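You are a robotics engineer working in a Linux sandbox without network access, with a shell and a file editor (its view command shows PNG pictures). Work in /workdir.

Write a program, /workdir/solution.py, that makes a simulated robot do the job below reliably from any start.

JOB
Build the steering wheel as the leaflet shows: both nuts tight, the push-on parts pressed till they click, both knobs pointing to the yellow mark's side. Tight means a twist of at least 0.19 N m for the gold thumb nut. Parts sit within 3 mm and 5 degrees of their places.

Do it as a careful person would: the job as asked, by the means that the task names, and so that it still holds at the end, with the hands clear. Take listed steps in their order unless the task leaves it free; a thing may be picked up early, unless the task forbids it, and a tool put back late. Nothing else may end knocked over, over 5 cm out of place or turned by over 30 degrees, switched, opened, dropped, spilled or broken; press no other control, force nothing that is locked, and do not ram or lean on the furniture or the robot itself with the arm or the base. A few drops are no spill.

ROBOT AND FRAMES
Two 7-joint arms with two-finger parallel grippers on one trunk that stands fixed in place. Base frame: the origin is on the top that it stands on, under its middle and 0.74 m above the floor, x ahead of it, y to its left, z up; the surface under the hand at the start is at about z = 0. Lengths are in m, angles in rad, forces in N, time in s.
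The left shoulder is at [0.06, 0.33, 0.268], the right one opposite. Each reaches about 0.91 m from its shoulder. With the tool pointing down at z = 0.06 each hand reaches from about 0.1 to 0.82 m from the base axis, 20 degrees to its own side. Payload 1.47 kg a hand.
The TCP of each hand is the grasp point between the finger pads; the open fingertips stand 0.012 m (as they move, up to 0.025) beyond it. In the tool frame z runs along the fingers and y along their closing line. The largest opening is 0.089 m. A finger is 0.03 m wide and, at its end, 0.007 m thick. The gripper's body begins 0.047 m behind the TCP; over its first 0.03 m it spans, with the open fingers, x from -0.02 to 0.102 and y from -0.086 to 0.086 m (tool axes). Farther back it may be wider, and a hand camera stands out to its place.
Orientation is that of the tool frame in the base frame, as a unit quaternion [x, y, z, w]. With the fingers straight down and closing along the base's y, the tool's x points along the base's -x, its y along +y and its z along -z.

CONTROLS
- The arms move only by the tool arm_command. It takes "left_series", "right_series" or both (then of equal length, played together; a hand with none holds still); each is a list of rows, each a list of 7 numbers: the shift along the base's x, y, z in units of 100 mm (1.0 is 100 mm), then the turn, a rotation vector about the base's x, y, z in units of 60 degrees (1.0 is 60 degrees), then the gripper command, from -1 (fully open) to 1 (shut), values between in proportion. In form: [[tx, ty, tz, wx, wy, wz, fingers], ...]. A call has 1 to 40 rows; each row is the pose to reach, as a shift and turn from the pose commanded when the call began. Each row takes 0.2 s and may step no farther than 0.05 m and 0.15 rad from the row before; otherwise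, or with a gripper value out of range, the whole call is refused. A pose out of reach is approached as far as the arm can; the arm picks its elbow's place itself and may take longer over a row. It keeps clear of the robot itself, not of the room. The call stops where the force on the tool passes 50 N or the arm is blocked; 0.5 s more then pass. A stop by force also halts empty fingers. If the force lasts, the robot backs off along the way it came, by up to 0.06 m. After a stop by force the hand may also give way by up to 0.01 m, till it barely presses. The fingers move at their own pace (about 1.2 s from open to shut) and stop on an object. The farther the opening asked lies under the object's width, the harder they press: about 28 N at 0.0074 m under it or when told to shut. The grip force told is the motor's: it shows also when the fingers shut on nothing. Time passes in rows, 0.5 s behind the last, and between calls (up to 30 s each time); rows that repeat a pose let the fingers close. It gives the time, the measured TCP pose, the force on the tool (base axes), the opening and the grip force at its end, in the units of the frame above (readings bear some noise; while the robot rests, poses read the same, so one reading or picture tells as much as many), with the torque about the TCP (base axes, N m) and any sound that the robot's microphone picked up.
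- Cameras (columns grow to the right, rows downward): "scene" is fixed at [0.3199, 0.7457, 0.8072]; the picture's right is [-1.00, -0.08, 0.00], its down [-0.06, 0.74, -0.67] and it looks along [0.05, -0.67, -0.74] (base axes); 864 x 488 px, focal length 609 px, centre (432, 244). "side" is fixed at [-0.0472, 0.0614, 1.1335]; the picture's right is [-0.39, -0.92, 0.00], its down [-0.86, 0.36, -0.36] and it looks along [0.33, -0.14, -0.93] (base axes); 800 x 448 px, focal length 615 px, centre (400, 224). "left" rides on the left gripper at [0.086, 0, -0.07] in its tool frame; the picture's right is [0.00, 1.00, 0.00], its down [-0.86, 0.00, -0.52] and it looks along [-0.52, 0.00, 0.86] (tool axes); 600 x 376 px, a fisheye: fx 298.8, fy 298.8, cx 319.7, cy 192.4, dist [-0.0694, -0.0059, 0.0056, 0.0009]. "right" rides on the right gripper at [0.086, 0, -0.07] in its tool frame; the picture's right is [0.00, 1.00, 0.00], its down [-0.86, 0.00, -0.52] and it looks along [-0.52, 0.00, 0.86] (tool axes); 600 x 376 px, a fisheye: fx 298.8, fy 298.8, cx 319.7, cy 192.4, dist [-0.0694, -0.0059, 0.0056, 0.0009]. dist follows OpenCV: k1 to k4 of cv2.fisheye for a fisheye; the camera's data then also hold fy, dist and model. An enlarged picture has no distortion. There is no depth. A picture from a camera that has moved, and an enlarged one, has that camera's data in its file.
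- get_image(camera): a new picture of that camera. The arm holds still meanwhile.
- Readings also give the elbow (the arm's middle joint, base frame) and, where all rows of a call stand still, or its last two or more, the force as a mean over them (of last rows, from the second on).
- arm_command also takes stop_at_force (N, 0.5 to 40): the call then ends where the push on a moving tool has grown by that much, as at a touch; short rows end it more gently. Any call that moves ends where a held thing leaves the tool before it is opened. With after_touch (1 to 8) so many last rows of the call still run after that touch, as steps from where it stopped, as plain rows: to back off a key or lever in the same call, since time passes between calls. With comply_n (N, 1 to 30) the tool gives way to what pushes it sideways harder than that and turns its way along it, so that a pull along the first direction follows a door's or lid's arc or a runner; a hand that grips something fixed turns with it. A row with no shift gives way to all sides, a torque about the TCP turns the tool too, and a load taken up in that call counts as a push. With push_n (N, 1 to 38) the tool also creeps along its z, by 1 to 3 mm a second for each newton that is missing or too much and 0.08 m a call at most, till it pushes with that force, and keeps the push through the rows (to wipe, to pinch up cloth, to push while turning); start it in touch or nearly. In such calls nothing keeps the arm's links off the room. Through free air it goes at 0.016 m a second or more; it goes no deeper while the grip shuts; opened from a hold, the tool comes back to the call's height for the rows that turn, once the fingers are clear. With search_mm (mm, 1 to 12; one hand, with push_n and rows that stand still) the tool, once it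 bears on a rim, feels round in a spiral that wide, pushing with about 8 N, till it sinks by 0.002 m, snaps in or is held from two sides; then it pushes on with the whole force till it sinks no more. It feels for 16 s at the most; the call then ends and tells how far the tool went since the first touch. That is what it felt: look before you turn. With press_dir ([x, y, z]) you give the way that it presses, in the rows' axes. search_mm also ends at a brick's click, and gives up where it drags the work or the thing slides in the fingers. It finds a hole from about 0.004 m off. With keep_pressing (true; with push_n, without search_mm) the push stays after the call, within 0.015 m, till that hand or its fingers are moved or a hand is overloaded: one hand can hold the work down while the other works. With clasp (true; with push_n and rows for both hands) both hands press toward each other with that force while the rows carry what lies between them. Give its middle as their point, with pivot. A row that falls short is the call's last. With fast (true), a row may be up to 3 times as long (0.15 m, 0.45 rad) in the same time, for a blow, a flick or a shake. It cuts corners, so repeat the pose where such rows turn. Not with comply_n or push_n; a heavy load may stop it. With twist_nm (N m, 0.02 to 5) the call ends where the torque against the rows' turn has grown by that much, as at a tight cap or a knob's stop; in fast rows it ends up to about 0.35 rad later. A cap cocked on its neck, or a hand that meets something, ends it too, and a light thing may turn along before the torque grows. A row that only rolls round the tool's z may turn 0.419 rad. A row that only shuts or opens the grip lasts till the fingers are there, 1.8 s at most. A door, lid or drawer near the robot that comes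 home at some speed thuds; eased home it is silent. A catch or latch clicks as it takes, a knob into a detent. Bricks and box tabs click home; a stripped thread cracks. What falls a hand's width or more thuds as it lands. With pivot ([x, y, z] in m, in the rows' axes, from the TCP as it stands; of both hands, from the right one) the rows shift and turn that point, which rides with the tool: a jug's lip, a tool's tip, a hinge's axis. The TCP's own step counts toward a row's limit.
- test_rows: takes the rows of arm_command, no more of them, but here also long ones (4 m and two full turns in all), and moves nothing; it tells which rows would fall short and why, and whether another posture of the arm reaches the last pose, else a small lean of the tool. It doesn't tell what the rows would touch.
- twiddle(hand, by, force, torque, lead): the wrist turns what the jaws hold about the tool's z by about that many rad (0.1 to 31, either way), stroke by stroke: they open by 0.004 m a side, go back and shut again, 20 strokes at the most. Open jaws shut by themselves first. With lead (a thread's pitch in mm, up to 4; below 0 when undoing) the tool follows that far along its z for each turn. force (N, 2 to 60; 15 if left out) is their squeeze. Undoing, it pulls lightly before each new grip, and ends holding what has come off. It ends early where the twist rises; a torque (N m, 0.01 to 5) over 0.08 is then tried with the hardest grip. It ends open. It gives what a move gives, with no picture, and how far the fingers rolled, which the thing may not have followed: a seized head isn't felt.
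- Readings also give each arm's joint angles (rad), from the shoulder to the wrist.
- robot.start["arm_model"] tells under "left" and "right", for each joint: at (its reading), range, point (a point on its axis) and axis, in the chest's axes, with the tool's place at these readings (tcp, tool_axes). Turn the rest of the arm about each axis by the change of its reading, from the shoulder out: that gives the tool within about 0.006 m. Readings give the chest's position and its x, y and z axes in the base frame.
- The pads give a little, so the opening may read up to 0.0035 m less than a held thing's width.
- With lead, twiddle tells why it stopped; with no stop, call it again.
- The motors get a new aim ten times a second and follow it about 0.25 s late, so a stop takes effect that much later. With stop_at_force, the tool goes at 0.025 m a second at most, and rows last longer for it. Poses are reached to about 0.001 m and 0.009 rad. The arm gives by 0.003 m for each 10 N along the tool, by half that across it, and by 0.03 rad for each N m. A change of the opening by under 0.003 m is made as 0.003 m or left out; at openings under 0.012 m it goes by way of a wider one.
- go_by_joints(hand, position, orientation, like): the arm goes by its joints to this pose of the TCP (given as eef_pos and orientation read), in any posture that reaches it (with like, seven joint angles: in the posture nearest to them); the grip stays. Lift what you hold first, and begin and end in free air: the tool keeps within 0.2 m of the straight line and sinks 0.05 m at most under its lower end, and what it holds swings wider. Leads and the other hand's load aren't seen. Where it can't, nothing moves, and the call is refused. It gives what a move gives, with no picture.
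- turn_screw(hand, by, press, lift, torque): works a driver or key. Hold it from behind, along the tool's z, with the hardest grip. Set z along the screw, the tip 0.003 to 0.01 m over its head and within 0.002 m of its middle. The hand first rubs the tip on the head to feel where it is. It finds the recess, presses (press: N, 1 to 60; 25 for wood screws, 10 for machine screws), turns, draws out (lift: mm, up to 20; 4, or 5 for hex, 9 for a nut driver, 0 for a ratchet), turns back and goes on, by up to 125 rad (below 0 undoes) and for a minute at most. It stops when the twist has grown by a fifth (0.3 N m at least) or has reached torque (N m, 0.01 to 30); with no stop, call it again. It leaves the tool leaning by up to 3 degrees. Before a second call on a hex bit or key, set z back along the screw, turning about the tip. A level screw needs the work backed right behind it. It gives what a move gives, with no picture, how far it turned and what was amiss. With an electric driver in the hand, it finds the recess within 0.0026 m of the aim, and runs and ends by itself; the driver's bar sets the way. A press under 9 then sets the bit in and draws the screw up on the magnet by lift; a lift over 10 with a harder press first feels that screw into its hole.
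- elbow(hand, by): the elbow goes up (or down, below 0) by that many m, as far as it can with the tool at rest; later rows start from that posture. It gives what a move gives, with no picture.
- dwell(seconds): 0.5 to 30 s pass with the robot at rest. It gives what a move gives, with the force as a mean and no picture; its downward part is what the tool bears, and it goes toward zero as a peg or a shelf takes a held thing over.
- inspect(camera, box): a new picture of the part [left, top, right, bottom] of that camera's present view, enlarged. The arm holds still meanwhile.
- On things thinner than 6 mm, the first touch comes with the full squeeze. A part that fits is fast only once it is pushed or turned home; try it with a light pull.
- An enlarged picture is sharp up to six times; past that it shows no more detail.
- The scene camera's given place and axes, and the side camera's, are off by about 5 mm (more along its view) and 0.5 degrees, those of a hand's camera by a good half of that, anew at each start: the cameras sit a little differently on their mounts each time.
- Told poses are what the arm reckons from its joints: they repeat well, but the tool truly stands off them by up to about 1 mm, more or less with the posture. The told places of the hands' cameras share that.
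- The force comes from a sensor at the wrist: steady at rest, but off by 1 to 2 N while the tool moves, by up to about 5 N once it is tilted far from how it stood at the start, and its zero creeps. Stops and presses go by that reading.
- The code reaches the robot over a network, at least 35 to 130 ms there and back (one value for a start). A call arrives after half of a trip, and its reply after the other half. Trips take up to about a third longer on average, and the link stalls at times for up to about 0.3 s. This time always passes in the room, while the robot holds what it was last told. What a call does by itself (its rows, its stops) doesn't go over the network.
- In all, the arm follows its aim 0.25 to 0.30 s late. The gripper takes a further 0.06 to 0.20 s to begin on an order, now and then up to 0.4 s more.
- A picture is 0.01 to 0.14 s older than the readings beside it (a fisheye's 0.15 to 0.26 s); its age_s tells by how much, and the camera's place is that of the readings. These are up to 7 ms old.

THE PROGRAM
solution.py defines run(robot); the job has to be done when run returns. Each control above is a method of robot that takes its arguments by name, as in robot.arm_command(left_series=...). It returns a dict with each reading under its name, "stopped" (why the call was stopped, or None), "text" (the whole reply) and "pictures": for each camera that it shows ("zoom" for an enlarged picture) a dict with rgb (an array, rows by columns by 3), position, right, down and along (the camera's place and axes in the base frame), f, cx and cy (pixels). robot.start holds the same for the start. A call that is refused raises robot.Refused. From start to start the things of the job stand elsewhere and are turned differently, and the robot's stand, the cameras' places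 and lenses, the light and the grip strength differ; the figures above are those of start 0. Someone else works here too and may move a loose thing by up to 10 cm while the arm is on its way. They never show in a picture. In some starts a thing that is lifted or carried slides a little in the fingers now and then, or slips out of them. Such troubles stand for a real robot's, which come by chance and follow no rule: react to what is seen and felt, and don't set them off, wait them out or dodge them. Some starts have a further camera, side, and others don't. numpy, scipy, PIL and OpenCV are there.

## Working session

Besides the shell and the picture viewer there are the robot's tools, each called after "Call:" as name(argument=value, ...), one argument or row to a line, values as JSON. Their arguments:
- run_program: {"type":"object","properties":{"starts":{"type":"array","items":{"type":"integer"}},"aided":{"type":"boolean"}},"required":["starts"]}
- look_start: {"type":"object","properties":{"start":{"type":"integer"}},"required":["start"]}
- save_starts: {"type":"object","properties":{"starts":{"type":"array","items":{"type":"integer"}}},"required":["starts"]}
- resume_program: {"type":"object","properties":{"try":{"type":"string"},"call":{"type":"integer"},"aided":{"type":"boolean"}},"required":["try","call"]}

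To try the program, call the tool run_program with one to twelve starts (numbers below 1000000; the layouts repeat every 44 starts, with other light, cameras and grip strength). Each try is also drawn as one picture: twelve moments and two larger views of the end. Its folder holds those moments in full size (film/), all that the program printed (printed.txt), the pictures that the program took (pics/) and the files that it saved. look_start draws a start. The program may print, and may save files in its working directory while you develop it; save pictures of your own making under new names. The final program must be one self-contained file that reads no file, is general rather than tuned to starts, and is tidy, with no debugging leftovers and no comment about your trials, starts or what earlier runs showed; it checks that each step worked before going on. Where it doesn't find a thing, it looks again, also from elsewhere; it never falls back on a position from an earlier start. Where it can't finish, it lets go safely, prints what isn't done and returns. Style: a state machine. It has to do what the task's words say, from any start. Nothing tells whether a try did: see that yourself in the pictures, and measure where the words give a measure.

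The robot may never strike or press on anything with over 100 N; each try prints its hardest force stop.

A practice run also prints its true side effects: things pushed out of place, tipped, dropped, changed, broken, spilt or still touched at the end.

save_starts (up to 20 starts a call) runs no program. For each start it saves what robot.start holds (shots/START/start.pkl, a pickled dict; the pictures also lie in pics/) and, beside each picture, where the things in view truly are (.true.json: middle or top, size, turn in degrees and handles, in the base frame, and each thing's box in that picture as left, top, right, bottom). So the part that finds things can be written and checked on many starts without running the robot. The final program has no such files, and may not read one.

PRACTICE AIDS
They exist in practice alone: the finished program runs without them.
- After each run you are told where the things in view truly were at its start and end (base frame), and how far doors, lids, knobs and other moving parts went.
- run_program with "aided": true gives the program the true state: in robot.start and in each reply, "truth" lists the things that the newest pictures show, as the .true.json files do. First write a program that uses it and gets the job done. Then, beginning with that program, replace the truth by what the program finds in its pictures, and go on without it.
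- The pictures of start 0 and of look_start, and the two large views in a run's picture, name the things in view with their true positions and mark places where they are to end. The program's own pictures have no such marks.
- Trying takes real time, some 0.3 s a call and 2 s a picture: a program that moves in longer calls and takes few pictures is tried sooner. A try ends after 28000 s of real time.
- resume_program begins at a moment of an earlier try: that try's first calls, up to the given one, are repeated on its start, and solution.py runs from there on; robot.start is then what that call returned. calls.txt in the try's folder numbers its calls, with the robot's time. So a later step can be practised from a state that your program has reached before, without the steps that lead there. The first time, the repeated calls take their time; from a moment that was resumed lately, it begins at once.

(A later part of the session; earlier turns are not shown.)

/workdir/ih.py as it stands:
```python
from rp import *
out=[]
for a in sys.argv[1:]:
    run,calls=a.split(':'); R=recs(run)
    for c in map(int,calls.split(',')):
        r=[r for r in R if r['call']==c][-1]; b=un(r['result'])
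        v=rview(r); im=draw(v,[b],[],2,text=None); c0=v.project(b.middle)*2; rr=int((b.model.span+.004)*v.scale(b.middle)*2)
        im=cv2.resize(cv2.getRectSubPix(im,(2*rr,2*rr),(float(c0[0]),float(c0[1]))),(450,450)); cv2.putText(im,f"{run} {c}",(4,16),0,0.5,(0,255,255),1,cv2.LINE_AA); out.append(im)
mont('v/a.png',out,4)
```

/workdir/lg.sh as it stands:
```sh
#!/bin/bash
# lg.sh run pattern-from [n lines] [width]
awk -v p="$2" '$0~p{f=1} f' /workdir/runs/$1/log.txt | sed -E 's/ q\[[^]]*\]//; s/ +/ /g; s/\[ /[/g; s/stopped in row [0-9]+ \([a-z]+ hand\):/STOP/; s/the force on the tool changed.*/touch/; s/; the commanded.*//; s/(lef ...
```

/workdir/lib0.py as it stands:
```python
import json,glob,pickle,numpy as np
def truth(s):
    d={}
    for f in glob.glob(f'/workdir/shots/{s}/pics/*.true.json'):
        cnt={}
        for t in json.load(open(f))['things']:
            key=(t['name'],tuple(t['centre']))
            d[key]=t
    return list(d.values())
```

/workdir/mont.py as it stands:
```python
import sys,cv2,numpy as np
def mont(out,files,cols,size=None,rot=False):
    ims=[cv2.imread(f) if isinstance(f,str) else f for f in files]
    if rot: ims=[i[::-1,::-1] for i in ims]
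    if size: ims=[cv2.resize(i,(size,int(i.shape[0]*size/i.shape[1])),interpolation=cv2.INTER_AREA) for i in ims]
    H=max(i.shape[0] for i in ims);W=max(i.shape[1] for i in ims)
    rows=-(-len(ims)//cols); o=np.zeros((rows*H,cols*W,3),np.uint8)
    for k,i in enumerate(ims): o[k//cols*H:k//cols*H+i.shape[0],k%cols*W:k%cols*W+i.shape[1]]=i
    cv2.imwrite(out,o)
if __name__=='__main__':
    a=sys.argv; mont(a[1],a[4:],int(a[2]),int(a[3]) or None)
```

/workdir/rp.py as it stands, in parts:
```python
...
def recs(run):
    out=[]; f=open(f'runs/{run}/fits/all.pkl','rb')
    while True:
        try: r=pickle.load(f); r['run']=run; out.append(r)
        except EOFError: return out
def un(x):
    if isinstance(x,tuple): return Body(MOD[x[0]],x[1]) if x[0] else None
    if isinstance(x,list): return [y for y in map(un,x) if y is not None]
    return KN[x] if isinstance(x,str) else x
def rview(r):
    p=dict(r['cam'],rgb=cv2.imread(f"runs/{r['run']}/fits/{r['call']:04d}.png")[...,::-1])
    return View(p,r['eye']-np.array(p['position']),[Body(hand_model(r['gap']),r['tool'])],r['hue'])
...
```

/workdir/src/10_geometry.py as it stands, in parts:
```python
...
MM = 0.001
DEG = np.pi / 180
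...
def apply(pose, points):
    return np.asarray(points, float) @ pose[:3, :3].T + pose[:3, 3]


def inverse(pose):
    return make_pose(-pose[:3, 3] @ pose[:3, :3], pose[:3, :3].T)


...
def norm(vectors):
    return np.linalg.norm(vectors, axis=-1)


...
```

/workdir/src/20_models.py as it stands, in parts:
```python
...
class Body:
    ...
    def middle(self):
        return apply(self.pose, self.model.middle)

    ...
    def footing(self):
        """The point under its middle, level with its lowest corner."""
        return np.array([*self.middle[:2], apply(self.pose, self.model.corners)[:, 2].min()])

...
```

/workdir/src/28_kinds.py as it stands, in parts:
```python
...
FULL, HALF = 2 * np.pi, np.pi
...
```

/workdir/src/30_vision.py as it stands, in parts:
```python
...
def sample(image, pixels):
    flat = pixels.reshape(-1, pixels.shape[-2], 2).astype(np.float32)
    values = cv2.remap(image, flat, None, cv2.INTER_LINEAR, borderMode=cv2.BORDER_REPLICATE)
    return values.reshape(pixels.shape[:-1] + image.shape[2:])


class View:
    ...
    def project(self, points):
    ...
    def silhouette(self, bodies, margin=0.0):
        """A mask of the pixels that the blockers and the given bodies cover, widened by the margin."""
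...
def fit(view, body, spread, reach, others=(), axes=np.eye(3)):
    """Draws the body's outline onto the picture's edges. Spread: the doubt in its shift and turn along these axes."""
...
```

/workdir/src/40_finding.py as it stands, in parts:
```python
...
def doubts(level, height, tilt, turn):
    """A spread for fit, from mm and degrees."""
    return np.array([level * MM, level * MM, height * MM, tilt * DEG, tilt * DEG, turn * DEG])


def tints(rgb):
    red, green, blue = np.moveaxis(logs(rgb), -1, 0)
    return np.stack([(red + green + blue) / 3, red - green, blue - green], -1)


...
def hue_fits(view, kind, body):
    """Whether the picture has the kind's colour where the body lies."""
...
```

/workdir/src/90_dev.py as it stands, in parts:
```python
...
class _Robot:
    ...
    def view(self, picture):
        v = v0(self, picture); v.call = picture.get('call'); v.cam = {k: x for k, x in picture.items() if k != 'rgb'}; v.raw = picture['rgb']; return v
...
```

```bash
cd /workdir && python3 seq.py 027_start8 027_start5 | cut -c1-420; ./lg.sh 027_start8 "== SET_DOWN light" 40
```

```text
## 027_start8
 survey 34s: SV
 circuit board 105s: p a g set p a g c al (forced) DROP FIND <z70 t12/12 e2> p a g c al in f ck
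 light bar 168s: p a g set FIND <z71 t90/0 e377> p a FIND <z64 t109/0 e454> p a p a p a p a p NONE
 display 45s: p a g c al in f ck pr 30! ck
 face plate 54s: p a g c al (forced) DROP FIND <z8 t0/0 e2> p a g c al in f ck
 thumb nut 216s: p a g c al (forced) DROP FIND <z78 t0/11 e3> p a p a g c al in S f 17 15T ck
 thumb nut 153s: p a g c al (forced) DROP FIND <z91 t0/0 e18> p a p a g [grasp] BLK p a g [grasp] BLK p a g [grasp] BLK p a p a g [grasp] BLK p a p a p a g [grasp] BLK p
 orange knob 148s: p a g c al (forced) DROP FIND <z9 t180/180 e2> p a g set p a p a g set p a g c al in S f ck pr 30! ck
 purple knob 141s: p a g c al (forced) DROP FIND <z80 t0/8 e1> p a p a g set p a g c al in S f ck pr 20! ck
 red cap 37s: p a g c al in f ck pr 30! ck
 yellow cap 136s: p a g c al (forced) DROP FIND <z56 t84/0 e115> p a FIND <z54 t90/0 e116> p a p a FIND <z54 t90/0 e116> p a p a FIND <z56 t94/0 e114> p a p a FIND <z55 t90/0 e116> p a p a p
 green cap 89s: p a p a g c al (forced) DROP FIND <z10 t90/90 e6> p a p a p a p a p a p a p a p a p
 blue cap 82s: p a p a g c al (forced) DROP FIND <z97 t13/0 e2> p a p a p a g c al in f ck pr 20! ck
 hand grip 44s: p a g c al in f ck pr 20! ck
 hand grip 57s: p a p a g c al in f ck pr 20! ck
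 hand grip: FIN
## 027_start5
 survey 52s: SV
 circuit board: p a g c al (forced) DROP FIND <z78 t6/5 e2> p a FIND <z77 t5/5 e2> p a FIND <z77 t5/5 e2> p a FIND <z77 t5/5 e2> p a FIND <z77 t5/5 e2> p a FIND <z77 t5/5 e2> p a FIND <z77 t5/5 e2> p a FIND <z76 t5/5 e2> p a FIND <z77 t5/5 e2> p a FIND <z77 t5/5 e2> p FIN
== SET_DOWN light bar (0, 44) t164 real 491
 125 t166 a2 l [715.4 306.8 79.9] y170.7 l59.8 g56.1 F[0. 0.8 0.8] 
 126 t169 go_b0 l [544.5 207. 217.8] y146.4 l51.3 g56.1 F[-0.1 0.8 1.2] 
 127 t171 go_b0 l [299.7 321.3 159.6] y170.8 l-0.1 g56.1 F[-0.5 -0.1 -0.2] 
 128 t174 go_b0 l [615.6 287.7 79.8] y140.7 l-30.1 g56.1 F[0.4 0.1 -0.7] 
 129 t175 a2 l [615.6 287.3 45. ] y140.7 l-30.1 g56.1 F[0.5 -0.2 -0.9] 
 130 t178 a9 l [615.2 287.3 26.3] y140.7 l-30.0 g56.1 F[0.5 -0.3 -0.1] {'sf': 3} STOP touch
 131 t179 a1 l [615.2 287.3 26.2] y140.7 l-30.0 g68.1 F[0.3 -0.1 -0.4] 
 132 t180 a4 l [614.8 287.4 115.8] y140.7 l-30.0 g68.1 F[0.2 -0.2 -0.5] 
 recognise #134 sh1.00 su0.84 ev169 light bar [598.5 302.4 10.2] y-129.3 t0.0 ERR [-0.5 1.4 0.2] y-0.3 T0
 hue fails light bar
== FIND light bar (0, 44) t181 real 549
 settle #135 sh0.00 su0.00 ev0 leaflet [648.8 -70.6 132.7] y-90.2 t55.0 ERR [-23.2 12.4 -0.3] y-0.2 T0
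 recognise #136 sh1.00 su0.85 ev172 light bar [598.4 302.5 10.2] y50.7 t0.0 ERR [-0.6 1.5 0.2] y179.7 T0
 hue fails light bar
 137 t188 go_b0 l [610.5 330.4 360.1] y89.9 l20.1 g68.1 F[0.5 0.4 0.3] 
 settle #139 sh0.21 su0.87 ev191 leaflet [651.1 -94.8 132.7] y-96.9 t55.0
 recognise #140 sh0.75 su0.32 ev-54 light bar [612.5 124.1 10.2] y179.8 t180.0 ERR [13.5 -176.9 0.2] y-51.2 T0
 recognise #141 sh0.65 su0.66 ev47 light bar [408.7 46.7 5.5] y-0.1 t90.0 ERR [-190.3 -254.3 -4.5] y128.9 T0
 142 t196 go_b0 l [406. 129.9 360.4] y149.7 l20.1 g68.1 F[-0.1 0.5 0.4] 
 settle #144 sh0.30 su1.00 ev441 leaflet [669.6 -79.3 132.7] y-90.4 t55.0 ERR [-2.4 3.7 -0.3] y-0.4 T0
 recognise #145 sh0.71 su0.24 ev-110 light bar [354.5 -318.4 10.2] y-44.0 t0.0 ERR [-244.5 -619.4 0.2] y85.0 T0
 recognise #146 sh0.67 su0.49 ev-3 light bar [352.3 -410.2 5.5] y-43.7 t90.0 ERR [-246.7 -711.2 -4.5] y85.3 T0
 hue fails light bar
 hue fails light bar
 hue fails light bar
 hue fails light bar
 hue fails light bar
 hue fails light bar
 hue fails light bar
 hue fails light bar
 hue fails light bar
 hue fails light bar
 hue fails light bar
 hue fails light bar
 hue fails light bar
 hue fails light bar
 hue fails light bar
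 hue fails light bar
 hue fails light bar
```

```bash
cd /workdir && python3 rp.py 027_start8:134,136 2>&1 | tail -3; cat dev.py | head -40
```

```text
import sys,glob,pickle,json,numpy as np,cv2
np.set_printoptions(suppress=True,linewidth=200,precision=2)
import types
S=types.ModuleType('sol'); sys.modules['sol']=S
exec(compile(''.join(open(f).read() for f in sorted(glob.glob('/workdir/src/[1-8]*.py'))),'sol','exec'),S.__dict__)
globals().update({k:v for k,v in S.__dict__.items() if not k.startswith('__')})
from mont import mont
from lib0 import truth
def load(f): return pickle.load(open(f,'rb'))
def toolpose(p):
    h=p['hand']; st=p['state']; return make_pose(st[h+'_eef_pos'],Rotation.from_quat(st[h+'_orientation']).as_matrix())
def draw(view,bodies,others=(),k=1.5,crop=None,text=None):
    im=cv2.resize((255*(view.rgb[...,::-1].clip(0,255)/255)**.65).astype(np.uint8),None,fx=k,fy=k,interpolation=cv2.INTER_CUBIC)
    for b in bodies:
        e=outline(view,b,[o for o in others if o is not b])
        if not len(e.points): continue
        fin=max(0.7*MM*view.scale(b.pose[:3,3]),1.6); o,st=trace(view,e,fin)
        for x,oo,ss in zip(view.project(e.points),o,st): cv2.circle(im,tuple(int(v) for v in ((x+.5)*k-.5)*16),12,(0,255,0) if abs(oo)<0.6*fin and ss>0.36 else (0,0,255),-1,cv2.LINE_AA,4)
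    if crop:
        c=view.project(bodies[0].pose[:3,3])*k; r=int(crop*view.scale(bodies[0].pose[:3,3])*k); im=cv2.resize(cv2.getRectSubPix(im,(2*r,2*r),(float(c[0]),float(c[1]))),(450,450))
    if text: cv2.putText(im,text,(4,16),0,0.5,(0,255,255),1,cv2.LINE_AA)
    return im
def bundle(views,make,par,pose,fixed=(),shifts=None,reaches=(3,2,1.2,.8,.7,.7),viewsig=.4,posesig=(20,20,.01,.01,.01,50),others=None,dsig=3):
    """joint fit of model dimensions, pose, a shared camera offset (shifts = tool axes per view) and per-view offsets"""
    from scipy.optimize import least_squares
    names=[k for k in par if k not in fixed]; m=len(names); nv=len(views); x=np.r_[[par[k] for k in names],np.zeros(9+3*nv)]; x0=x.copy()
    def un(x):
        P=dict(par); P.update(zip(names,x[:m])); M=moved(pose,x[m:m+3]*MM,x[m+3:m+6]*MM)
        return make(type('o',(),P)),P,[moved(M,-(x[m+9+3*v:m+12+3*v]+(shifts[v]@x[m+6:m+9] if shifts else 0))*MM) for v in range(nv)],M
    for it,reach in enumerate(reaches):
        mod,P,Ms,M=un(x); rows=[]
        alt=[]
        for j in range(m):
            y=x.copy(); y[j]+=0.2; alt.append(un(y)[0])
        A=[];b=[];w=[]
        for v,(vw,Mv) in enumerate(zip(views,Ms)):
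            sc=vw.scale(Mv[:3,3]); rad=max(reach*MM*sc,1.6)
            for si,so in enumerate(mod.solids):
                if so.look is None: continue
                one=Model(*[s if k==si else __import__('copy').copy(s) for k,s in enumerate(mod.solids)])
```

View /workdir/v/a.png

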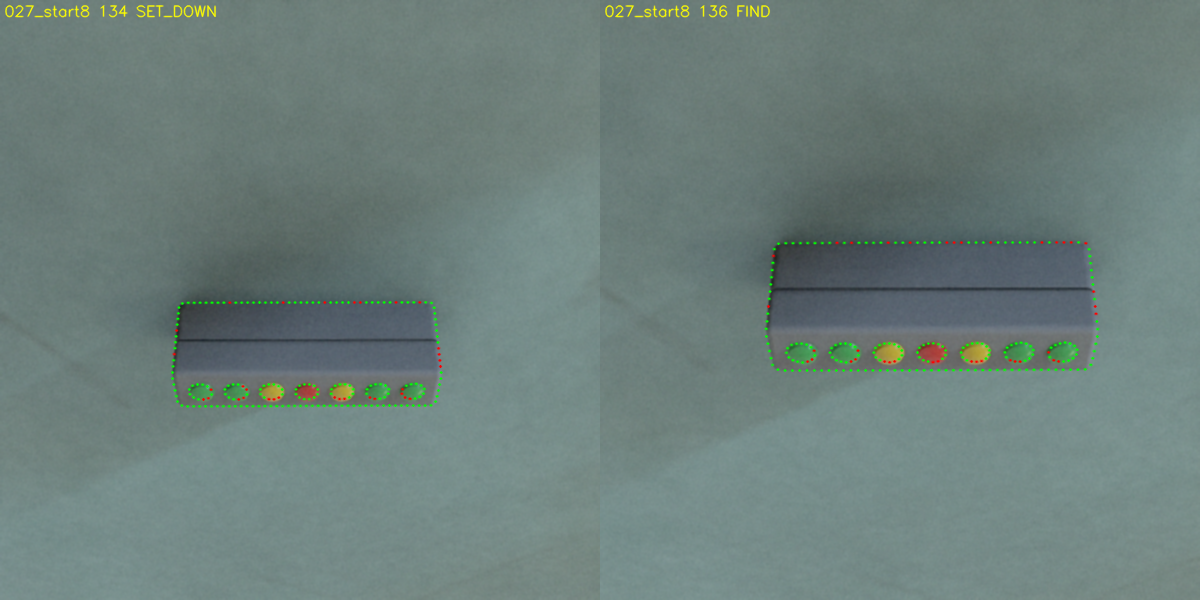

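```bash
cd /workdir && cat > t_hue.py <<'E'
from rp import *
import os,collections
NM={'circuit board':'board','light bar':'light bar','display':'display','face plate':'face','thumb nut':'nut','orange knob':'orange','purple knob':'purple','red cap':'red button','yellow cap':'yellow','green cap':'green button','blue cap':'blue','hand grip':'grip'}
def terr(r,b,name):
    L=[t for t in r['truth'] or [] if NM[name] in t['name'] and 'mark' not in t['name']]
    return min([norm(np.array(t['centre'])-b.middle) for t in L],default=None)
if __name__=='__main__':
  D=collections.defaultdict(list)
  for d in sorted(glob.glob('runs/02[2-9]*/fits/all.pkl')):
    run=d.split('/')[1]
    try: R=recs(run)
    except Exception as e: print(run,e); continue
    for r in R:
        if r['fn'] not in('recognise','locate') or r['result'][0] not in KN or r['hue'] is None: continue
        b=un(r['result']); e=terr(r,b,r['result'][0])
        if e is None or e>.005: continue
        v=rview(r); inside=v.silhouette([b])>v.silhouette(())
        if not inside.any(): continue
        t=np.median(tints(v.rgb[inside]),0)
        D[r['result'][0]].append((t[1:]-v.table_hue,hue_fits(v,KN[r['result'][0]],b),run,r['call'],t[0],v.table_hue,b.middle[2]))
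  pickle.dump(dict(D),open('v/hue.pkl','wb'))
  for k,L in D.items():
    H=np.array([x[0] for x in L]); print(k,len(L),'want',KN[k].tint[1:],'med',np.median(H,0),'min',H.min(0),'max',H.max(0),'fails',[(x[2],x[3],x[0].round(2).tolist()) for x in L if not x[1]][:5])
  print({x[2]:x[5].round(2).tolist() for L in D.values() for x in L})
E
time python3 t_hue.py 2>&1 | tail -20
```

```text
face plate 46 want (0.14, 0.01) med [0.2  0.01] min [ 0.15 -0.02] max [0.2  0.02] fails []
circuit board 74 want (-0.39, -0.37) med [-0.34 -0.35] min [-0.49 -0.42] max [-0.25 -0.3 ] fails []
hand grip 52 want (1.18, -0.03) med [ 1.18 -0.03] min [ 1.15 -0.06] max [1.2  0.02] fails []
light bar 228 want (0.18, 0.04) med [0.18 0.04] min [0.05 0.02] max [0.19 0.17] fails [('027_start8', 134, [0.05000000074505806, 0.17000000178813934]), ('027_start8', 136, [0.05999999865889549, 0.1599999964237213])]
thumb nut 65 want (0.38, -0.73) med [ 0.4 -0.8] min [ 0.29 -0.85] max [ 0.43 -0.48] fails []
yellow cap 35 want (0.33, -0.95) med [ 0.36 -1.04] min [ 0.29 -1.32] max [ 0.39 -0.67] fails []
green cap 39 want (-0.32, -0.42) med [-0.29 -0.4 ] min [-0.38 -0.5 ] max [-0.18 -0.26] fails []
blue cap 30 want (-0.18, 0.49) med [-0.16  0.47] min [-0.27  0.36] max [0.01 0.58] fails []
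orange knob 47 want (0.66, -0.5) med [ 0.71 -0.7 ] min [ 0.58 -0.83] max [ 0.76 -0.49] fails []
red cap 54 want (1.19, -0.04) med [ 1.11 -0.03] min [ 0.24 -0.07] max [1.39 0.03] fails [('026_start4', 268, [0.23999999463558197, -0.029999999329447746])]
purple knob 43 want (0.46, 0.54) med [0.54 0.69] min [0.43 0.61] max [0.6  0.76] fails []
display 72 want (0.12, -0.05) med [ 0.09 -0.08] min [ 0.05 -0.12] max [0.15 0.05] fails []
{'022_start0': [-0.1599999964237213, -0.10999999940395355], '022_start11': [-0.17000000178813934, -0.07999999821186066], '022_start25': [-0.1899999976158142, -0.03999999910593033], '022_start7': [-0.10999999940395355, -0.10999999940395355], '023_start0': [-0.1599999964237213, -0.10999999940395355], '023_start10': [-0.1899999976158142, -0.05000000074505806], '023_start7': [-0.10999999940395355, -0.10999999940395355], '023_start9': [-0.18000000715255737, -0.03999999910593033], '025_start0': [-0.1599999964237213, -0.10999999940395355], '025_start10': [-0.17000000178813934, -0.05999999865889549], '025_start13': [-0.17000000178813934, -0.10000000149011612], '025_start9': [-0.18000000715255737, -0.03999999910593033], '026_start1': [-0.15000000596046448, -0.09000000357627869], '026_start2': [-0.20999999344348907, -0.09000000357627869], '026_start3': [-0.17000000178813934, -0.11999999731779099], '026_start4': [-0.23000000417232513, -0.05000000074505806], '027_start11': [-0.17000000178813934, -0.07999999821186066], '027_start6': [-0.15000000596046448, -0.10999999940395355], '027_start8': [-0.14000000059604645, -0.07999999821186066], '027_start5': [-0.15000000596046448, -0.07000000029802322]}
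real	0m20.077s
user	0m17.252s
sys	0m1.080s
```

```bash
cd /workdir && python3 seq.py 026_start1 026_start2 026_start3 026_start4 | cut -c1-200 | grep -v "s: p a g c al in f ck\( pr ..! ck\)\?$"; ./lg.sh 027_start5 "== FIND circ" 24 | grep -v "hue fails"
```

```text
## 026_start1
 survey 44s: SV 0 <z10 t0/0 e1> <z10 t0/0 e0> <z6 t90/90 e1> <z9 t0/0 e1> <z8 t0/0 e1> <z8 t0/0 e1> <z8 t0/0 e2> <z6 t0/0 e2> <z10 t0/0 e4> <z6 t0/0 e1> <z6 t0/0 e2> <z6 t0/0 e1> <z9 t0/0 e6> <z6 t0/0
 orange knob 85s: p a g set p a g c al in f ck turn ck pr 30! ck
 hand grip 47s: p a p a g c al in S f ck pr 30! ck
 red cap 79s: p a g c al in S- al in S f 24! ck
 yellow cap: p a g c al (forced) DROP FIND REF REF REF REF REF REF REF REF REF REF REF REF FIN
## 026_start2
 survey 42s: SV 0 <z8 t0/0 e2> <z10 t0/0 e3> <z10 t0/0 e4> <z10 t0/0 e1> <z6 t90/90 e2> <z9 t0/0 e1> <z6 t0/0 e2> <z6 t0/0 e2> <z8 t0/0 e4> <z9 t0/0 e4> <z8 t0/0 e3> <z6 t0/0 e4> <z6 t0/0 e4> <z6 t0/0
 orange knob 91s: p a g set p a g c al in S f ck turn ck pr 30! ck
 purple knob 74s: p a g c al in S f ck turn ck pr 30! ck
 red cap 97s: p a g set p a g c al in S f ck pr 30! ck
 yellow cap: p a g c al (forced) DROP FIND REF REF REF REF REF REF FIN
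## 026_start3
 survey 35s: SV 0 <z6 t0/0 e2> <z10 t0/0 e3> <z10 t0/0 e2> <z6 t90/90 e2> <z9 t0/0 e5> <z9 t0/0 e2> <z8 t0/0 e5> <z8 t0/0 e6> <z6 t0/0 e6> <z6 t0/0 e5> <z6 t0/0 e5> <z8 t0/0 e2> <z10 t0/0 e4> <z6 t0/0
 orange knob 93s: p a g c al in f 24! ck turn ck turn ck turn ck turn ck turn ck
 purple knob 72s: p a g c al in S f ck turn ck pr 30! ck
 hand grip 32s: p a g c al in f 24! ck
 hand grip 37s: p a g c al in f 16! ck
 red cap 105s: p a FIND <z6 t0/0 e1> p a g set p a g c al [align] BLK set p a g c al in f 16! ck
 yellow cap: p a g set p a g c al (forced) DROP FIND REF REF REF REF REF FIN
## 026_start4
 survey 33s: SV 0 <z6 t0/0 e1> <z10 t0/0 e1> <z10 t0/0 e0> <z10 t0/0 e1> <z6 t90/90 e1> <z9 t0/0 e1> <z8 t0/0 e1> <z6 t0/0 e1> <z6 t0/0 e1> <z6 t0/0 e2> <z8 t0/0 e1> <z9 t0/0 e2> <z6 t0/0 e1> <z8 t0/0
 face plate 49s: p a FIND <z8 t0/0 e3> p a g c al in f ck
 orange knob 74s: p a g c al in S f ck turn ck pr 30! ck
 purple knob 86s: p a g c al in S f ck turn ck turn ck pr 30! ck
 hand grip 37s: p a g c al in f 24! ck
 red cap 56s: p a FIND <z6 t0/0 e3> p a g c al in f 16! ck
 yellow cap: p a g c al (forced) DROP FIND FIN
== FIND circuit board (0, 0) t84 real 300
 settle #68 sh0.19 su0.81 ev191 leaflet [671. 62.3 132.7] y-90.4 t55.0 ERR [-2. 6.3 -0.3] y-0.4 T0
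 askew #69 sh1.00 su0.94 ev1045 circuit board [376.1 46.3 78. ] y-101.5 t5.9 ERR [-0.9 1.3 1. ] y-0.5 T5
 askew #69 sh1.00 su0.94 ev1045 circuit board [376.1 46.3 78. ] y-101.5 t5.9 ERR [-0.9 1.3 1. ] y-0.5 T5
 askew #69 sh1.00 su0.29 ev-498 circuit board [384.3 44.4 72. ] y77.2 t0.1 ERR [7.3 -0.6 -5. ] y178.2 T5
 askew #69 sh1.00 su0.22 ev-661 circuit board [380.3 73.3 72. ] y-101.4 t0.1 ERR [3.3 28.3 -5. ] y-0.4 T5
 NOTED circuit board [376.1 46.3 78. ] y-101.5 t5.9 ERR [-0.9 1.3 1. ] y-0.5 T5
== PLAN circuit board (0, 0) t86 real 316
 plan left cost 0.9 turn 0.0 open 28 from [78.3 1.1] to [382.4 79.5 77.8] [89.8 -0. ] 0.0s
== APPROACH circuit board (0, 0) t86 real 316
 70 t97 go_b0 l [382.3 45.2 188.7] y78.3 l1.1 g50.0 F[0.1 0.2 0. ] 
 recognise #72 sh0.00 su0.00 ev0 circuit board [376.9 45.9 77.7] y-101.5 t5.7 ERR [-0.1 0.9 0.7] y-0.5 T5
== FIND circuit board (0, 0) t98 real 340
 settle #73 sh0.27 su1.00 ev415 leaflet [673.4 61. 132.7] y-90.7 t55.0 ERR [0.4 5. -0.3] y-0.7 T0
```

```bash
cd /workdir && awk '/== DROPPED thumb nut/{n++} n==2' runs/027_start8/log.txt | sed -E 's/ q\[[^]]*\]//; s/ +/ /g; s/\[ /[/g; s/stopped in row [0-9]+ \([a-z]+ hand\):/STOP/; s/the force on the tool changed.*/touch/; s/arm_/a/' | grep -v "hue fails\|leaflet" | head -48 | cut -c1-150
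```

```text
== DROPPED thumb nut (-66, -40) t651 real 2037
 335 t652 a1 l [342.4 -33.5 129.3] y70.8 l-0.0 g50.4 F[-0.1 0.2 0.1] 
 336 t654 go_b0 l [294.2 29.5 299.6] y127.9 l9.9 g50.4 F[-0.2 0.1 0.2] 
== FIND thumb nut (-66, -40) t654 real 2043
 recognise #339 sh1.00 su0.29 ev-45 thumb nut [623.4 55.6 34.6] y-6.7 t0.0 ERR [288.4 189.6 -42.4] y-150.7 T0
 340 t658 go_b0 l [536.3 54.3 359.7] y149.9 l19.9 g50.4 F[-0.3 0.4 0.4] 
 askew #343 sh1.00 su0.90 ev71 thumb nut [344.6 -126.4 90.7] y-4.2 t0.0 ERR [9.6 7.6 13.7] y-148.2 T0
 askew #343 sh1.00 su0.90 ev71 thumb nut [344.6 -126.4 90.7] y-4.0 t0.0 ERR [9.6 7.6 13.7] y-148.0 T0
 askew #343 sh1.00 su0.90 ev71 thumb nut [344.6 -126.4 90.7] y-4.1 t0.0 ERR [9.6 7.6 13.7] y-148.1 T0
 askew #343 sh1.00 su0.31 ev-36 thumb nut [450.4 -64.3 57.1] y49.6 t90.0 ERR [115.4 69.7 -19.9] y-94.4 T0
 askew #343 sh1.00 su0.31 ev-37 thumb nut [450.6 -63.9 58. ] y51.1 t90.0 ERR [115.6 70.1 -19. ] y-92.9 T0
 askew #343 sh1.00 su0.54 ev14 thumb nut [342.6 -127.8 90.5] y-5.7 t175.5 ERR [7.6 6.2 13.5] y-149.7 T0
 rests #343 sh1.00 su0.38 ev-18 yellow cap [346.7 -124.9 92.7] y127.7 t90.0 ERR [77.7 -145.9 85.7] y39.7 T0
 NOTED thumb nut [344.6 -126.4 90.7] y-4.2 t0.0 ERR [9.6 7.6 13.7] y-148.2 T0
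== PLAN thumb nut (-66, -40) t659 real 2067
 plan right cost 0.9 turn -3.9269908169872414 open 39 from [-139.2 -0. ] to [340.1 -1.9 100.9] [-92.7 -0. ] 0.1s
== APPROACH thumb nut (-66, -40) t659 real 2067
 344 t669 go_b0 l [460.4 435.4 432.2] y-165.1 l10.2 g50.4 F[-0.2 0.2 0.3] 
 345 t672 go_b0 l [185.7 546.6 479.5] y-120.1 l-0.1 g50.4 F[0.1 -0.1 0.4] 
 346 t673 go_b0 r [444.3 -410.9 345.7] y170.4 l0.0 g50.4 F[-0.2 -0.5 0. ] 
 347 t676 go_b0 r [344.9 -126.4 205.1] y-139.1 l-0.0 g50.4 F[-0.3 -0.5 -0.1] 
 recognise #349 sh1.00 su0.93 ev70 thumb nut [338.5 -131.5 87.6] y-0.9 t0.0 ERR [3.5 2.5 10.6] y-144.9 T0
== PLAN thumb nut (-66, -40) t677 real 2093
 plan right cost 1.0 turn -3.6651914291880914 open 39 from [-150.9 -0. ] to [340.1 -1.9 100.9] [-92.7 -0. ] 0.2s
== APPROACH thumb nut (-66, -40) t677 real 2093
 350 t679 go_b0 r [339.2 -131.5 202.5] y-150.9 l-0.0 g50.4 F[-0.4 -0.3 -0.1] 
 recognise #352 sh1.00 su0.93 ev69 thumb nut [338.8 -132.9 87.2] y-2.5 t0.0 ERR [3.8 1.1 10.2] y-146.5 T0
 353 t682 a1 r [339.3 -131.4 202.5] y-150.8 l-0.1 g39.6 F[-0.4 -0.3 -0.4] 
 354 t683 a2 r [339.5 -133. 146.9] y-152.5 l-0.4 g39.6 F[-0.5 -0.4 0. ] 
 recognise #356 sh1.00 su0.95 ev72 thumb nut [338.5 -133.2 83.3] y-1.9 t0.0 ERR [3.5 0.8 6.3] y-145.9 T0
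== GRASP thumb nut (-66, -40) t684 real 2107
 358 t686 a2 r [339.1 -133.5 134.2] y-151.9 l-0.3 g39.6 F[-0.6 -0.1 -0.1] 
 359 t689 a7 r [338.3 -133.3 108.2] y-152.0 l-0.3 g39.6 F[-0.2 -0.5 -0.3] {'stop_at_force': 5}
 360 t690 a1 r [338.2 -133.3 108.2] y-152.0 l-0.3 g0.0 F[-0.4 -0.6 0.4] 
 361 t692 a1 r [338.1 -133.3 108. ] y-151.9 l-0.3 g38.7 F[-0.5 -0.5 -0.4] 
 RAISED Blocked ['grasp:1707']
== BLOCKED thumb nut (-66, -40) t692 real 2121
 362 t693 a2 r [338.1 -132.9 137.7] y-152.0 l-0.3 g38.7 F[-0.1 -0.6 -0.5] {'stop_at_force': 20}
== PLAN thumb nut (-66, -40) t693 real 2123
 plan right cost 1.1 turn -3.141592653589793 open 39 from [178.1 0. ] to [340.1 -1.9 100.9] [-92.7 -0. ] 0.2s
== APPROACH thumb nut (-66, -40) t693 real 2124
 363 t695 go_b0 r [338.4 -132.6 198.2] y177.9 l0.1 g38.7 F[-0.3 -0.3 -0.3] 
 364 t696 a1 r [338.3 -132.8 197.9] y178.1 l0.1 g50.1 F[-0.3 -0.3 -0.5] 
 recognise #366 sh1.00 su0.98 ev78 thumb nut [338.2 -135.7 85.7] y-5.4 t0.0 ERR [3.2 -1.7 8.7] y-149.4 T0
 367 t699 a1 r [338.3 -132.8 197.8] y178.1 l0.1 g38.7 F[-0.3 -0.3 -0.4] 
 368 t700 a2 r [338.1 -135.4 145.4] y174.5 l0.0 g38.7 F[-0.6 -0.5 -0.4] 
 recognise #370 sh1.00 su0.98 ev77 thumb nut [338.5 -136. 83.4] y-5.2 t0.0 ERR [3.5 -2. 6.4] y-149.2 T0
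== GRASP thumb nut (-66, -40) t701 real 2138
```

```bash
cd /workdir && for f in runs/02[2-7]*/log.txt; do python3 - $f <<'E'
import sys,re
L=open(sys.argv[1]).read().split('\n'); n=sum(l.startswith('== GRASP') for l in L); out=[]
for i,l in enumerate(L):
    if l.startswith('== DROPPED') and not any('FORCED' in x for x in L[i-3:i]):
        g=max(j for j in range(i) if L[j].startswith('== GRASP')); st=[x.split()[1] for x in L[g:i] if x.startswith('==')]
        last=[x for x in L[:i] if re.match(r' +\d+ t\d',x)][-1]
        out.append(l[11:32]+' '+'>'.join(st)+' '+re.sub(' +',' ',last)[:55])
print(sys.argv[1][5:-8],n,'grasps',*out,sep=' | ')
E
done; python3 seq.py 027_start6 027_start11 | cut -c1-330
```

```text
022_start0 | 0 | grasps
022_start11 | 0 | grasps
022_start25 | 0 | grasps
022_start7 | 0 | grasps
023_start0 | 3 | grasps | circuit board (0, 0)  GRASP>CARRY  56 t60 arm_24 l [450. 136.9 64.5] y172.8 l-0.2 g0.0 F[
023_start10 | 5 | grasps
023_start7 | 5 | grasps
023_start9 | 6 | grasps | light bar (0, 44) t14 GRASP>SET_DOWN  108 t144 go_b0 r [152.9 19.9 128.3] y-88.2 l16.1 g45.1
024_start0 | 0 | grasps
024_start10 | 0 | grasps
024_start9 | 0 | grasps
025_start0 | 7 | grasps | display (0, 12) t244  GRASP  168 t244 arm_2 l [323.9 224.1 47.7] y99.0 l0.2 g40.0 F
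025_start10 | 16 | grasps
025_start13 | 6 | grasps
025_start9 | 16 | grasps | light bar (0, 44) t98 GRASP>SET_DOWN  80 t98 arm_15 l [152.7 -2.8 49.3] y136.9 l-14.9 g0.0 F | display (0, 12) t245  GRASP>SET_DOWN  174 t245 arm_15 l [254.7 337.3 62. ] y-179.1 l-30.3 g2
026_start1 | 8 | grasps
026_start2 | 9 | grasps
026_start3 | 10 | grasps
026_start4 | 7 | grasps
027_start11 | 26 | grasps | thumb nut (-66, -40)  GRASP>CARRY>ALIGN>INSERT  301 t482 arm_1 l [341.3 194.2 134.2] y117.5 l0.0 g0.0  | thumb nut (-66, -40)  GRASP  332 t532 arm_2 l [335.3 198.7 126.1] y-86.9 l-0.2 g0.0
027_start5 | 1 | grasps
027_start6 | 22 | grasps
027_start8 | 29 | grasps
## 027_start6
 survey 6s: SV
 circuit board 91s: p a g c al (forced) DROP FIND <z72 t0/0 e1> p a g c al in f ck
 light bar 104s: p a g set p a g set p a g c al in f ck pr 20! ck
 display 49s: p a g c al in f ck pr 30! ck
 face plate 83s: p a g c al (forced) DROP FIND <z80 t0/2 e4> p a g c al in f ck
 thumb nut 169s: p a g c al in S f 19 13T ck
 thumb nut 84s: p a g c al (forced) DROP FIND <z8 t180> p a [approach,move,follow,command,conclude] BLK p a REF REF [approach,travel,move,follow,command,conclude] BLK p a REF REF [approach,travel,move,follow,command,conclude] BLK p a REF REF [approach,travel,move,follow,command,conclude] BLK p a REF REF [approach,travel,move,fol
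 orange knob 53s: p a g c al in S f ck pr 30! ck
 purple knob 142s: p a g c al (forced) DROP FIND <z9 t180> p a p a p a p a p a p a p a p a p a p
 red cap 81s: p a g c al (forced) DROP FIND <z75 t0> p a g c al in f ck pr 30! ck
 yellow cap 58s: p a g c al in S f ck pr 30! ck
 green cap 82s: p a g c al (forced) DROP FIND <z51 t0> p a g c al in S f ck pr 20! ck
 blue cap 39s: p a g c al in f ck pr 30! ck
 hand grip 39s: p a g c al in f ck pr 30! ck
 hand grip 153s: p a g set p a g c al (forced) DROP FIND <z90 t37> p a p a p a g c al in S- al in f ck pr 30! ck
 hand grip: FIN
## 027_start11
 survey 44s: SV
 circuit board 38s: p a g c al in f ck
 light bar 136s: p a g set p a g set p a g c al (forced) DROP FIND <z51 t90/90 e51> p a p a FIND <z6 t90/90 e2> p NONE
 display 110s: p a g c al (forced) DROP FIND <z82 t19/14 e14> p a p a g c al in f ck pr 20! ck
 face plate 44s: p a g c al in S f ck
 thumb nut 352s: p a p a g set p a g c al (forced) DROP FIND <z76 t0/0 e2> p a g c al in S- DROP FIND <z87 t72/0 e6> p a p a g DROP FIND <z87 t72/0 e6> p a p a g c al in S f 21 11T ck
 thumb nut 183s: p a g c al in S f 18 15 0T ck
 orange knob 225s: p a g c al (forced) DROP FIND REF REF REF REF REF REF
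 purple knob 95s: p a g c al (forced) DROP FIND <z81 t0/0 e2> p a g c al in f ck pr 20! ck
 red cap 69s: p a FIND <z6 t0/0 e2> p a g c al in S f ck pr 30! ck
 yellow cap 215s: p a g c al (forced) DROP FIND <z82 t80/180 e126> p a p a p a p a FIND <z72 t168/180 e129> p a p a FIND <z89 t8/180 e74> p a FIND <z60 t102/180 e131> p a FIND <z82 t81/180 e133> p a p
 green cap 48s: p a g c al in S f ck pr 20! ck
 blue cap 192s: p a g c al (forced) DROP FIND <z95 t90/90 e18> p a p a p a p a p a g set p a g set p a g c al in f ck pr 30! ck
 hand grip 64s: p a g set p a g c al in f ck pr 30! ck
 hand grip 38s: p a g c al in f ck pr 20! ck
 hand grip: FIN
```

```bash
cd /workdir && F='s/ +/ /g; s/\[ /[/g; s/stopped in row [0-9]+ \([a-z]+ hand\):/STOP/; s/the force on the tool changed.*/touch/; s/arm_/a/'; awk '/== DROPPED thumb nut/{n++} n==1' runs/027_start6/log.txt | sed -E "$F" | grep -v "hue fails\|leaflet" | sed -n 5,30p | cut -c1-330; echo; awk '/== DROPPED purple/{n++} n==1' runs/027_start6/log.txt | sed -E "$F" | grep "plan\|recogn" | head -12 | cut -c1-150;  awk '/== DROPPED green/{n++} n==1' runs/027_start8/log.txt | sed -E "$F" | grep "plan\|recogn" | head -12 | cut -c1-150
```

```text
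 recognise #294 sh1.00 su0.65 ev51 thumb nut [134.9 381.9 7.5] y0.2 t180.0
 rests #294 sh1.00 su0.37 ev-18 yellow cap [134.7 383.4 6.5] y-0.8 t0.0
 NOTED thumb nut [134.9 381.9 7.5] y0.2 t180.0
== PLAN thumb nut (-66, -40) t530 real 1698
 plan left cost 2.8 turn None open 39 from [-149.8 -35. ] to [257.5 510. 27.3] [150.2 39. ] 2.6s
== APPROACH thumb nut (-66, -40) t530 real 1700
 295 t536 go_b0 l [142.3 386.2 120.4] y-149.7 l-34.8 g49.6 F[0.4 0.4 -0.2] q[-0.5 -0.6 -0. 2.9 -0. 1.5 -0. ] 
 recognise #297 sh1.00 su0.79 ev93 thumb nut [133.2 380.1 7.5] y0.9 t180.0
 298 t538 a1 l [142.2 386. 121.3] y-149.8 l-35.0 g39.6 F[0.3 0.4 -0.1] q[-0.5 -0.6 -0. 2.9 -0. 1.5 -0. ] 
 299 t539 a2 l [142.3 385.5 107.9] y-149.8 l-35.1 g39.6 F[0.2 0.5 0. ] q[-0.5 -0.6 -0. 2.9 -0. 1.4 -0. ] left hand out of reach, approached as far as the arm can: row 1 (row 1: the arm would meet the robot's body; short by 0.015 m and 0.0 rad)
 RAISED Blocked ['approach:1685', 'move:916', 'follow:910', 'command:898', 'conclude:894']
== BLOCKED thumb nut (-66, -40) t539 real 1715
 300 t541 a2 l [142.3 385.7 138.5] y-149.8 l-34.9 g39.6 F[0.3 0.5 -0.2] q[-0.5 -0.7 -0. 2.9 -0. 1.5 -0. ] {'stop_at_force': 20}
== PLAN thumb nut (-66, -40) t541 real 1719
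 plan left cost 5.6 turn None open 39 from [-149.1 -35. ] to [257.4 509.8 27.3] [150.9 39. ] 2.2s
== APPROACH thumb nut (-66, -40) t541 real 1721
 REFUSED go_by_joints it found no way there; nothing moved
 301 t544 a1 l [141.9 385.6 140.3] y-149.8 l-34.9 g39.6 F[0.4 0.4 -0.2] q[-0.5 -0.7 -0. 2.9 -0. 1.5 -0. ] 
 REFUSED go_by_joints it found no way there; nothing moved
 302 t545 a2 l [141.6 385.8 190.5] y-149.9 l-34.8 g39.6 F[0.2 0.6 0. ] q[-0.5 -0.8 -0. 2.8 -0. 1.7 -0. ] 
 303 t545 go_b0 l [140.4 384.1 190.5] y-149.1 l-34.9 g39.6 F[0.4 0.4 0. ] q[-0.5 -0.8 -0. 2.8 -0. 1.7 -0. ] 
 304 t546 a3 l [139.9 384.4 178.6] y-149.1 l-35.1 g39.6 F[0.3 0.5 0. ] q[-0.5 -0.8 -0. 2.8 -0. 1.7 -0. ] left hand out of reach, approached as far as the arm can: row 1 (row 1: the arm would meet the robot's body; short by 0.012 m and 0.0 rad)
 RAISED Blocked ['approach:1681', 'travel:1404', 'move:916', 'follow:910', 'command:898', 'conclude:894']
== BLOCKED thumb nut (-66, -40) t546 real 1730
 305 t547 a1 l [140.1 384.3 178.6] y-149.1 l-34.9 g39.6 F[0.4 0.5 -0.1] q[-0.5 -0.8 -0. 2.8 -0. 1.7 -0. ] {'stop_at_force': 20}
== PLAN thumb nut (-66, -40) t547 real 1731

 recognise #396 sh1.00 su0.84 ev85 purple knob [289.7 81.4 9.1] y24.1 t180.0
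 plan left cost 1.5 turn None open 36 from [-5.9 -10. ] to [334.2 262.7 25.8] [54.1 59.3] 5.4s
 recognise #399 sh1.00 su0.89 ev100 purple knob [289.8 81.8 9. ] y35.0 t180.0
 plan right cost 1.4 turn None open 36 from [-175. 35.] to [207.1 90.2 28.3] [-115. -34.3] 5.1s
 recognise #405 sh1.00 su0.86 ev89 purple knob [291.6 79.4 9.1] y46.7 t180.0
 plan right cost 1.5 turn None open 36 from [1.7 -30. ] to [189.8 56.1 24.4] [-118.3 60. ] 4.4s
 recognise #408 sh1.00 su0.96 ev118 purple knob [288.1 81.8 9.1] y37.1 t180.0
 plan right cost 1.3 turn None open 36 from [-172.9 35. ] to [206.5 90.4 28.3] [-112.9 -34.3] 4.6s
 recognise #411 sh1.00 su0.86 ev90 purple knob [291.9 79.3 9.1] y48.9 t180.0
 plan right cost 1.7 turn None open 36 from [3.9 -30. ] to [190.5 55.7 24.4] [-116.1 60. ] 5.5s
 recognise #414 sh1.00 su0.97 ev120 purple knob [288. 81.8 9.1] y63.8 t180.0
 plan right cost 1.3 turn None open 36 from [-176.2 35. ] to [207.4 90. 28.3] [-116.2 -34.3] 3.4s
 recognise #753 sh1.00 su0.88 ev55 green cap [546.3 -18.1 9.5] y81.9 t90.0 ERR [-0.7 -6.1 0.5] y-179.1 T90
 plan right cost 5.0 turn None open 35 from [-8.1 0. ] to [500. -25. 26.4] [21.9 0. ] 0.9s
 recognise #756 sh1.00 su0.86 ev47 green cap [545. -12.4 9.5] y-98.4 t90.0 ERR [-2. -0.4 0.5] y0.6 T90
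 plan right cost 3.5 turn None open 35 from [171.6 30. ] to [505.2 -113.3 28.2] [111.6 -32.2] 0.4s
 recognise #759 sh1.00 su0.78 ev36 green cap [545.9 -13.8 9.5] y81.2 t90.0 ERR [-1.1 -1.8 0.5] y-179.8 T90
 plan right cost 5.0 turn None open 35 from [-8.8 0. ] to [500. -25. 26.4] [21.2 0. ] 0.6s
 recognise #762 sh1.00 su0.86 ev48 green cap [544.7 -12.3 9.5] y-98.6 t90.0 ERR [-2.3 -0.3 0.5] y0.4 T90
 plan right cost 3.6 turn None open 35 from [171.4 30. ] to [505.2 -113.3 28.2] [111.4 -32.2] 0.4s
 recognise #765 sh1.00 su0.78 ev35 green cap [546. -13.8 9.5] y81.0 t90.0 ERR [-1. -1.8 0.5] y180.0 T90
 plan right cost 5.0 turn None open 35 from [-9. -0.] to [500. -25. 26.4] [21. -0.] 0.7s
 recognise #768 sh1.00 su0.85 ev46 green cap [544.8 -12.4 9.5] y-98.2 t90.0 ERR [-2.2 -0.4 0.5] y0.8 T90
 plan right cost 3.5 turn None open 35 from [171.8 30. ] to [505.3 -113.2 28.2] [111.8 -32.2] 0.4s
```

```bash
cd /workdir && python3 ih.py 027_start8:753,756,759 027_start6:399 2>&1 | tail -3
```

```text
(no output)
```

View /workdir/v/a.png

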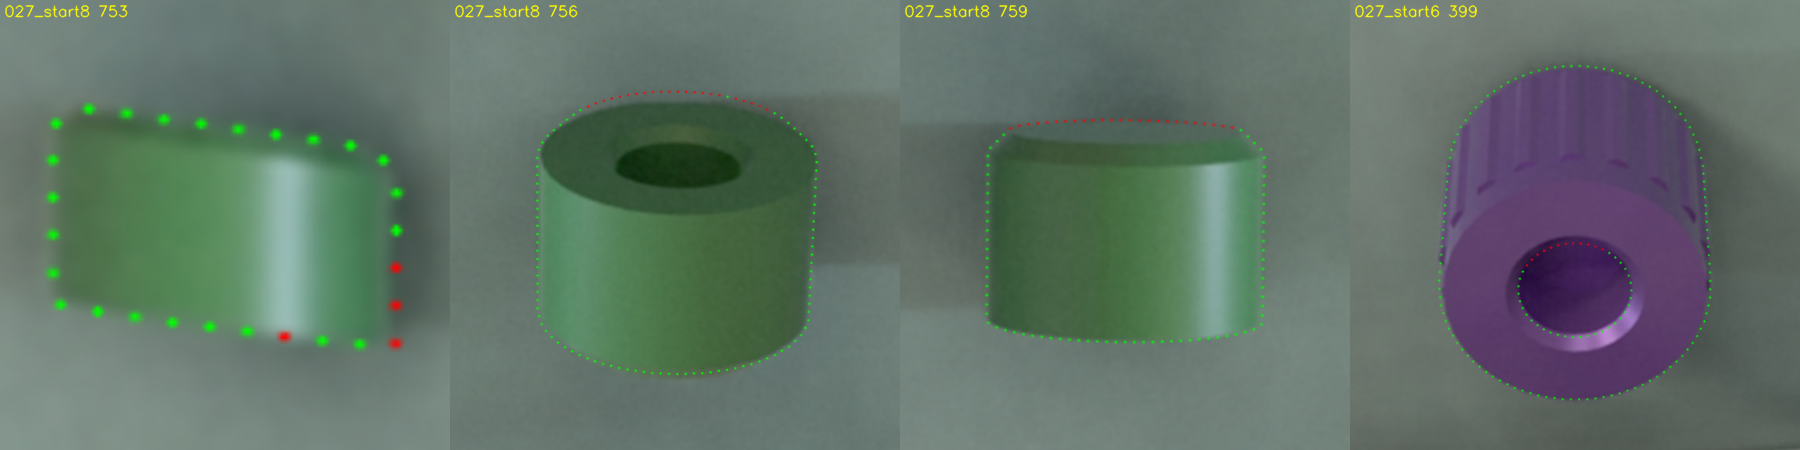

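```bash
cd /workdir && cat > t_size.py <<'E'
from t_hue import *
def tnear(r,b,name):
    L=[t for t in r['truth'] or [] if NM[name] in t['name'] and 'mark' not in t['name']]
    return min(L,key=lambda t:norm(np.array(t['centre'])-b.middle),default=None)
def bore(view,body):
    sight=apply(inverse(body.pose),view.eye)-body.model.middle; up=sight[2]>0
    z=body.model.high[2] if up else 0
    facing=abs(sight[2]+body.model.middle[2]-z)/norm(sight)
    arc=np.linspace(0,FULL,24,endpoint=False)
    val=[np.median(tints(sample(view.rgb,view.project(apply(body.pose,np.c_[r*np.cos(arc),r*np.sin(arc),np.full(24,z)]))[None])[0])[:,0]) for r in (2*MM,6.8*MM)]
    return up,facing,val[0]-val[1]
D=collections.defaultdict(list); B=[]
for d in sorted(glob.glob('runs/02[5-9]*/fits/all.pkl')):
    run=d.split('/')[1]
    for r in recs(run):
        if r['fn'] not in('recognise','locate') or r['result'][0] not in KN or r['state'] not in ('APPROACH','SET_DOWN'): continue
        k=KN[r['result'][0]]; b=un(r['result']); t=tnear(r,b,k.name)
        if k.model.span>.05: continue
        v=rview(r)
        if 'cap' in k.name or 'knob' in k.name: B.append((run,r['call'],k.name,round(b.tilt/DEG),t and t['tilt'],*bore(v,b),t and norm(np.array(t['centre'])-b.middle)))
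        if t is None or norm(np.array(t['centre'])-b.middle)>.005 or b.footing[2]>.003: continue
        m=fit(v,b,doubts(6,12,0.1,10),2*MM+0.12*k.model.span)
        D[k.name.split()[-1],norm(v.eye-b.middle)<.17].append(((m.body.middle-b.middle)[2]/(v.eye-b.middle)[2]*100,(m.body.middle-b.middle)[2]*1e3))
for k in sorted(D):
    a=np.array(D[k]); print(k,len(a),'pct mean/sd',a[:,0].mean().round(2),a[:,0].std().round(2),'mm range',a[:,1].min().round(1),a[:,1].max().round(1))
up=[x[7] for x in B if x[4] is not None and x[4]<20 and x[8]<.006]; print('upright',len(up),np.percentile(up,[0,2,50,100]))
for x in B:
    if x[3]>40 and (x[8] is None or x[8]<.02): print(x[:5],x[5],'%.2f %.2f'%x[6:8])
E
time python3 t_size.py 2>&1 | tail -70
```

```text
('bar', np.False_) 57 pct mean/sd -0.56 0.77 mm range -3.3 1.3
('bar', np.True_) 32 pct mean/sd -0.65 1.07 mm range -2.8 0.9
('cap', np.False_) 61 pct mean/sd -0.37 1.12 mm range -5.2 3.7
('cap', np.True_) 39 pct mean/sd -0.03 1.2 mm range -2.1 3.3
('display', np.False_) 31 pct mean/sd -0.39 0.57 mm range -3.1 0.8
('display', np.True_) 27 pct mean/sd -0.2 0.99 mm range -2.8 1.1
('knob', np.False_) 33 pct mean/sd -0.66 0.78 mm range -3.6 2.0
('knob', np.True_) 27 pct mean/sd -0.41 1.17 mm range -2.9 2.8
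('nut', np.False_) 16 pct mean/sd 0.04 0.58 mm range -2.4 2.1
('nut', np.True_) 16 pct mean/sd 0.03 0.53 mm range -1.9 0.9
upright 152 [-0.03 -0.01  0.01  0.05]
('027_start11', 831, 'blue cap', 90, 90) True 0.46 -0.05
('027_start11', 834, 'blue cap', 90, 90) True 0.66 0.02
('027_start11', 838, 'blue cap', 90, 90) True 0.82 -0.01
('027_start11', 844, 'blue cap', 90, 90) True 0.01 -0.07
('027_start11', 851, 'blue cap', 90, 90) False 0.00 0.05
('027_start11', 854, 'blue cap', 90, 90) False 0.02 0.05
('027_start11', 858, 'blue cap', 90, 90) False 0.02 0.09
('027_start11', 871, 'blue cap', 90, 90) False 0.01 -0.01
('027_start11', 877, 'blue cap', 90, 90) True 0.48 0.00
('027_start11', 881, 'blue cap', 90, 90) True 0.62 0.02
('027_start6', 399, 'purple knob', 180, None) False 0.79 -0.44
('027_start6', 405, 'purple knob', 180, None) False 0.95 -0.63
('027_start6', 408, 'purple knob', 180, None) False 0.68 -0.35
('027_start6', 411, 'purple knob', 180, None) False 0.96 -0.63
('027_start6', 414, 'purple knob', 180, None) False 0.68 -0.35
('027_start6', 417, 'purple knob', 180, None) False 0.96 -0.61
('027_start6', 420, 'purple knob', 180, None) False 0.68 -0.34
('027_start6', 424, 'purple knob', 180, None) False 0.45 -0.26
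('027_start6', 429, 'purple knob', 180, None) False 0.96 -0.64
('027_start6', 432, 'purple knob', 180, None) False 0.68 -0.33
('027_start8', 453, 'orange knob', 180, 180) False 0.80 -0.44
('027_start8', 457, 'orange knob', 180, 180) False 0.67 -0.41
('027_start8', 470, 'orange knob', 90, 90) False 0.08 -0.27
('027_start8', 476, 'orange knob', 90, 90) True 0.46 0.01
('027_start8', 479, 'orange knob', 90, 90) True 0.45 0.02
('027_start8', 483, 'orange knob', 90, 90) True 0.59 0.01
('027_start8', 756, 'green cap', 90, 90) True 0.40 0.03
('027_start8', 759, 'green cap', 90, 90) True 0.10 -0.01
('027_start8', 762, 'green cap', 90, 90) True 0.40 0.04
('027_start8', 765, 'green cap', 90, 90) True 0.09 0.01
('027_start8', 768, 'green cap', 90, 90) True 0.40 0.01
('027_start8', 771, 'green cap', 90, 90) True 0.09 0.01
('027_start8', 774, 'green cap', 90, 90) True 0.40 0.03
('027_start8', 777, 'green cap', 90, 90) True 0.09 0.00
real	0m13.138s
user	0m12.330s
sys	0m0.217s
```

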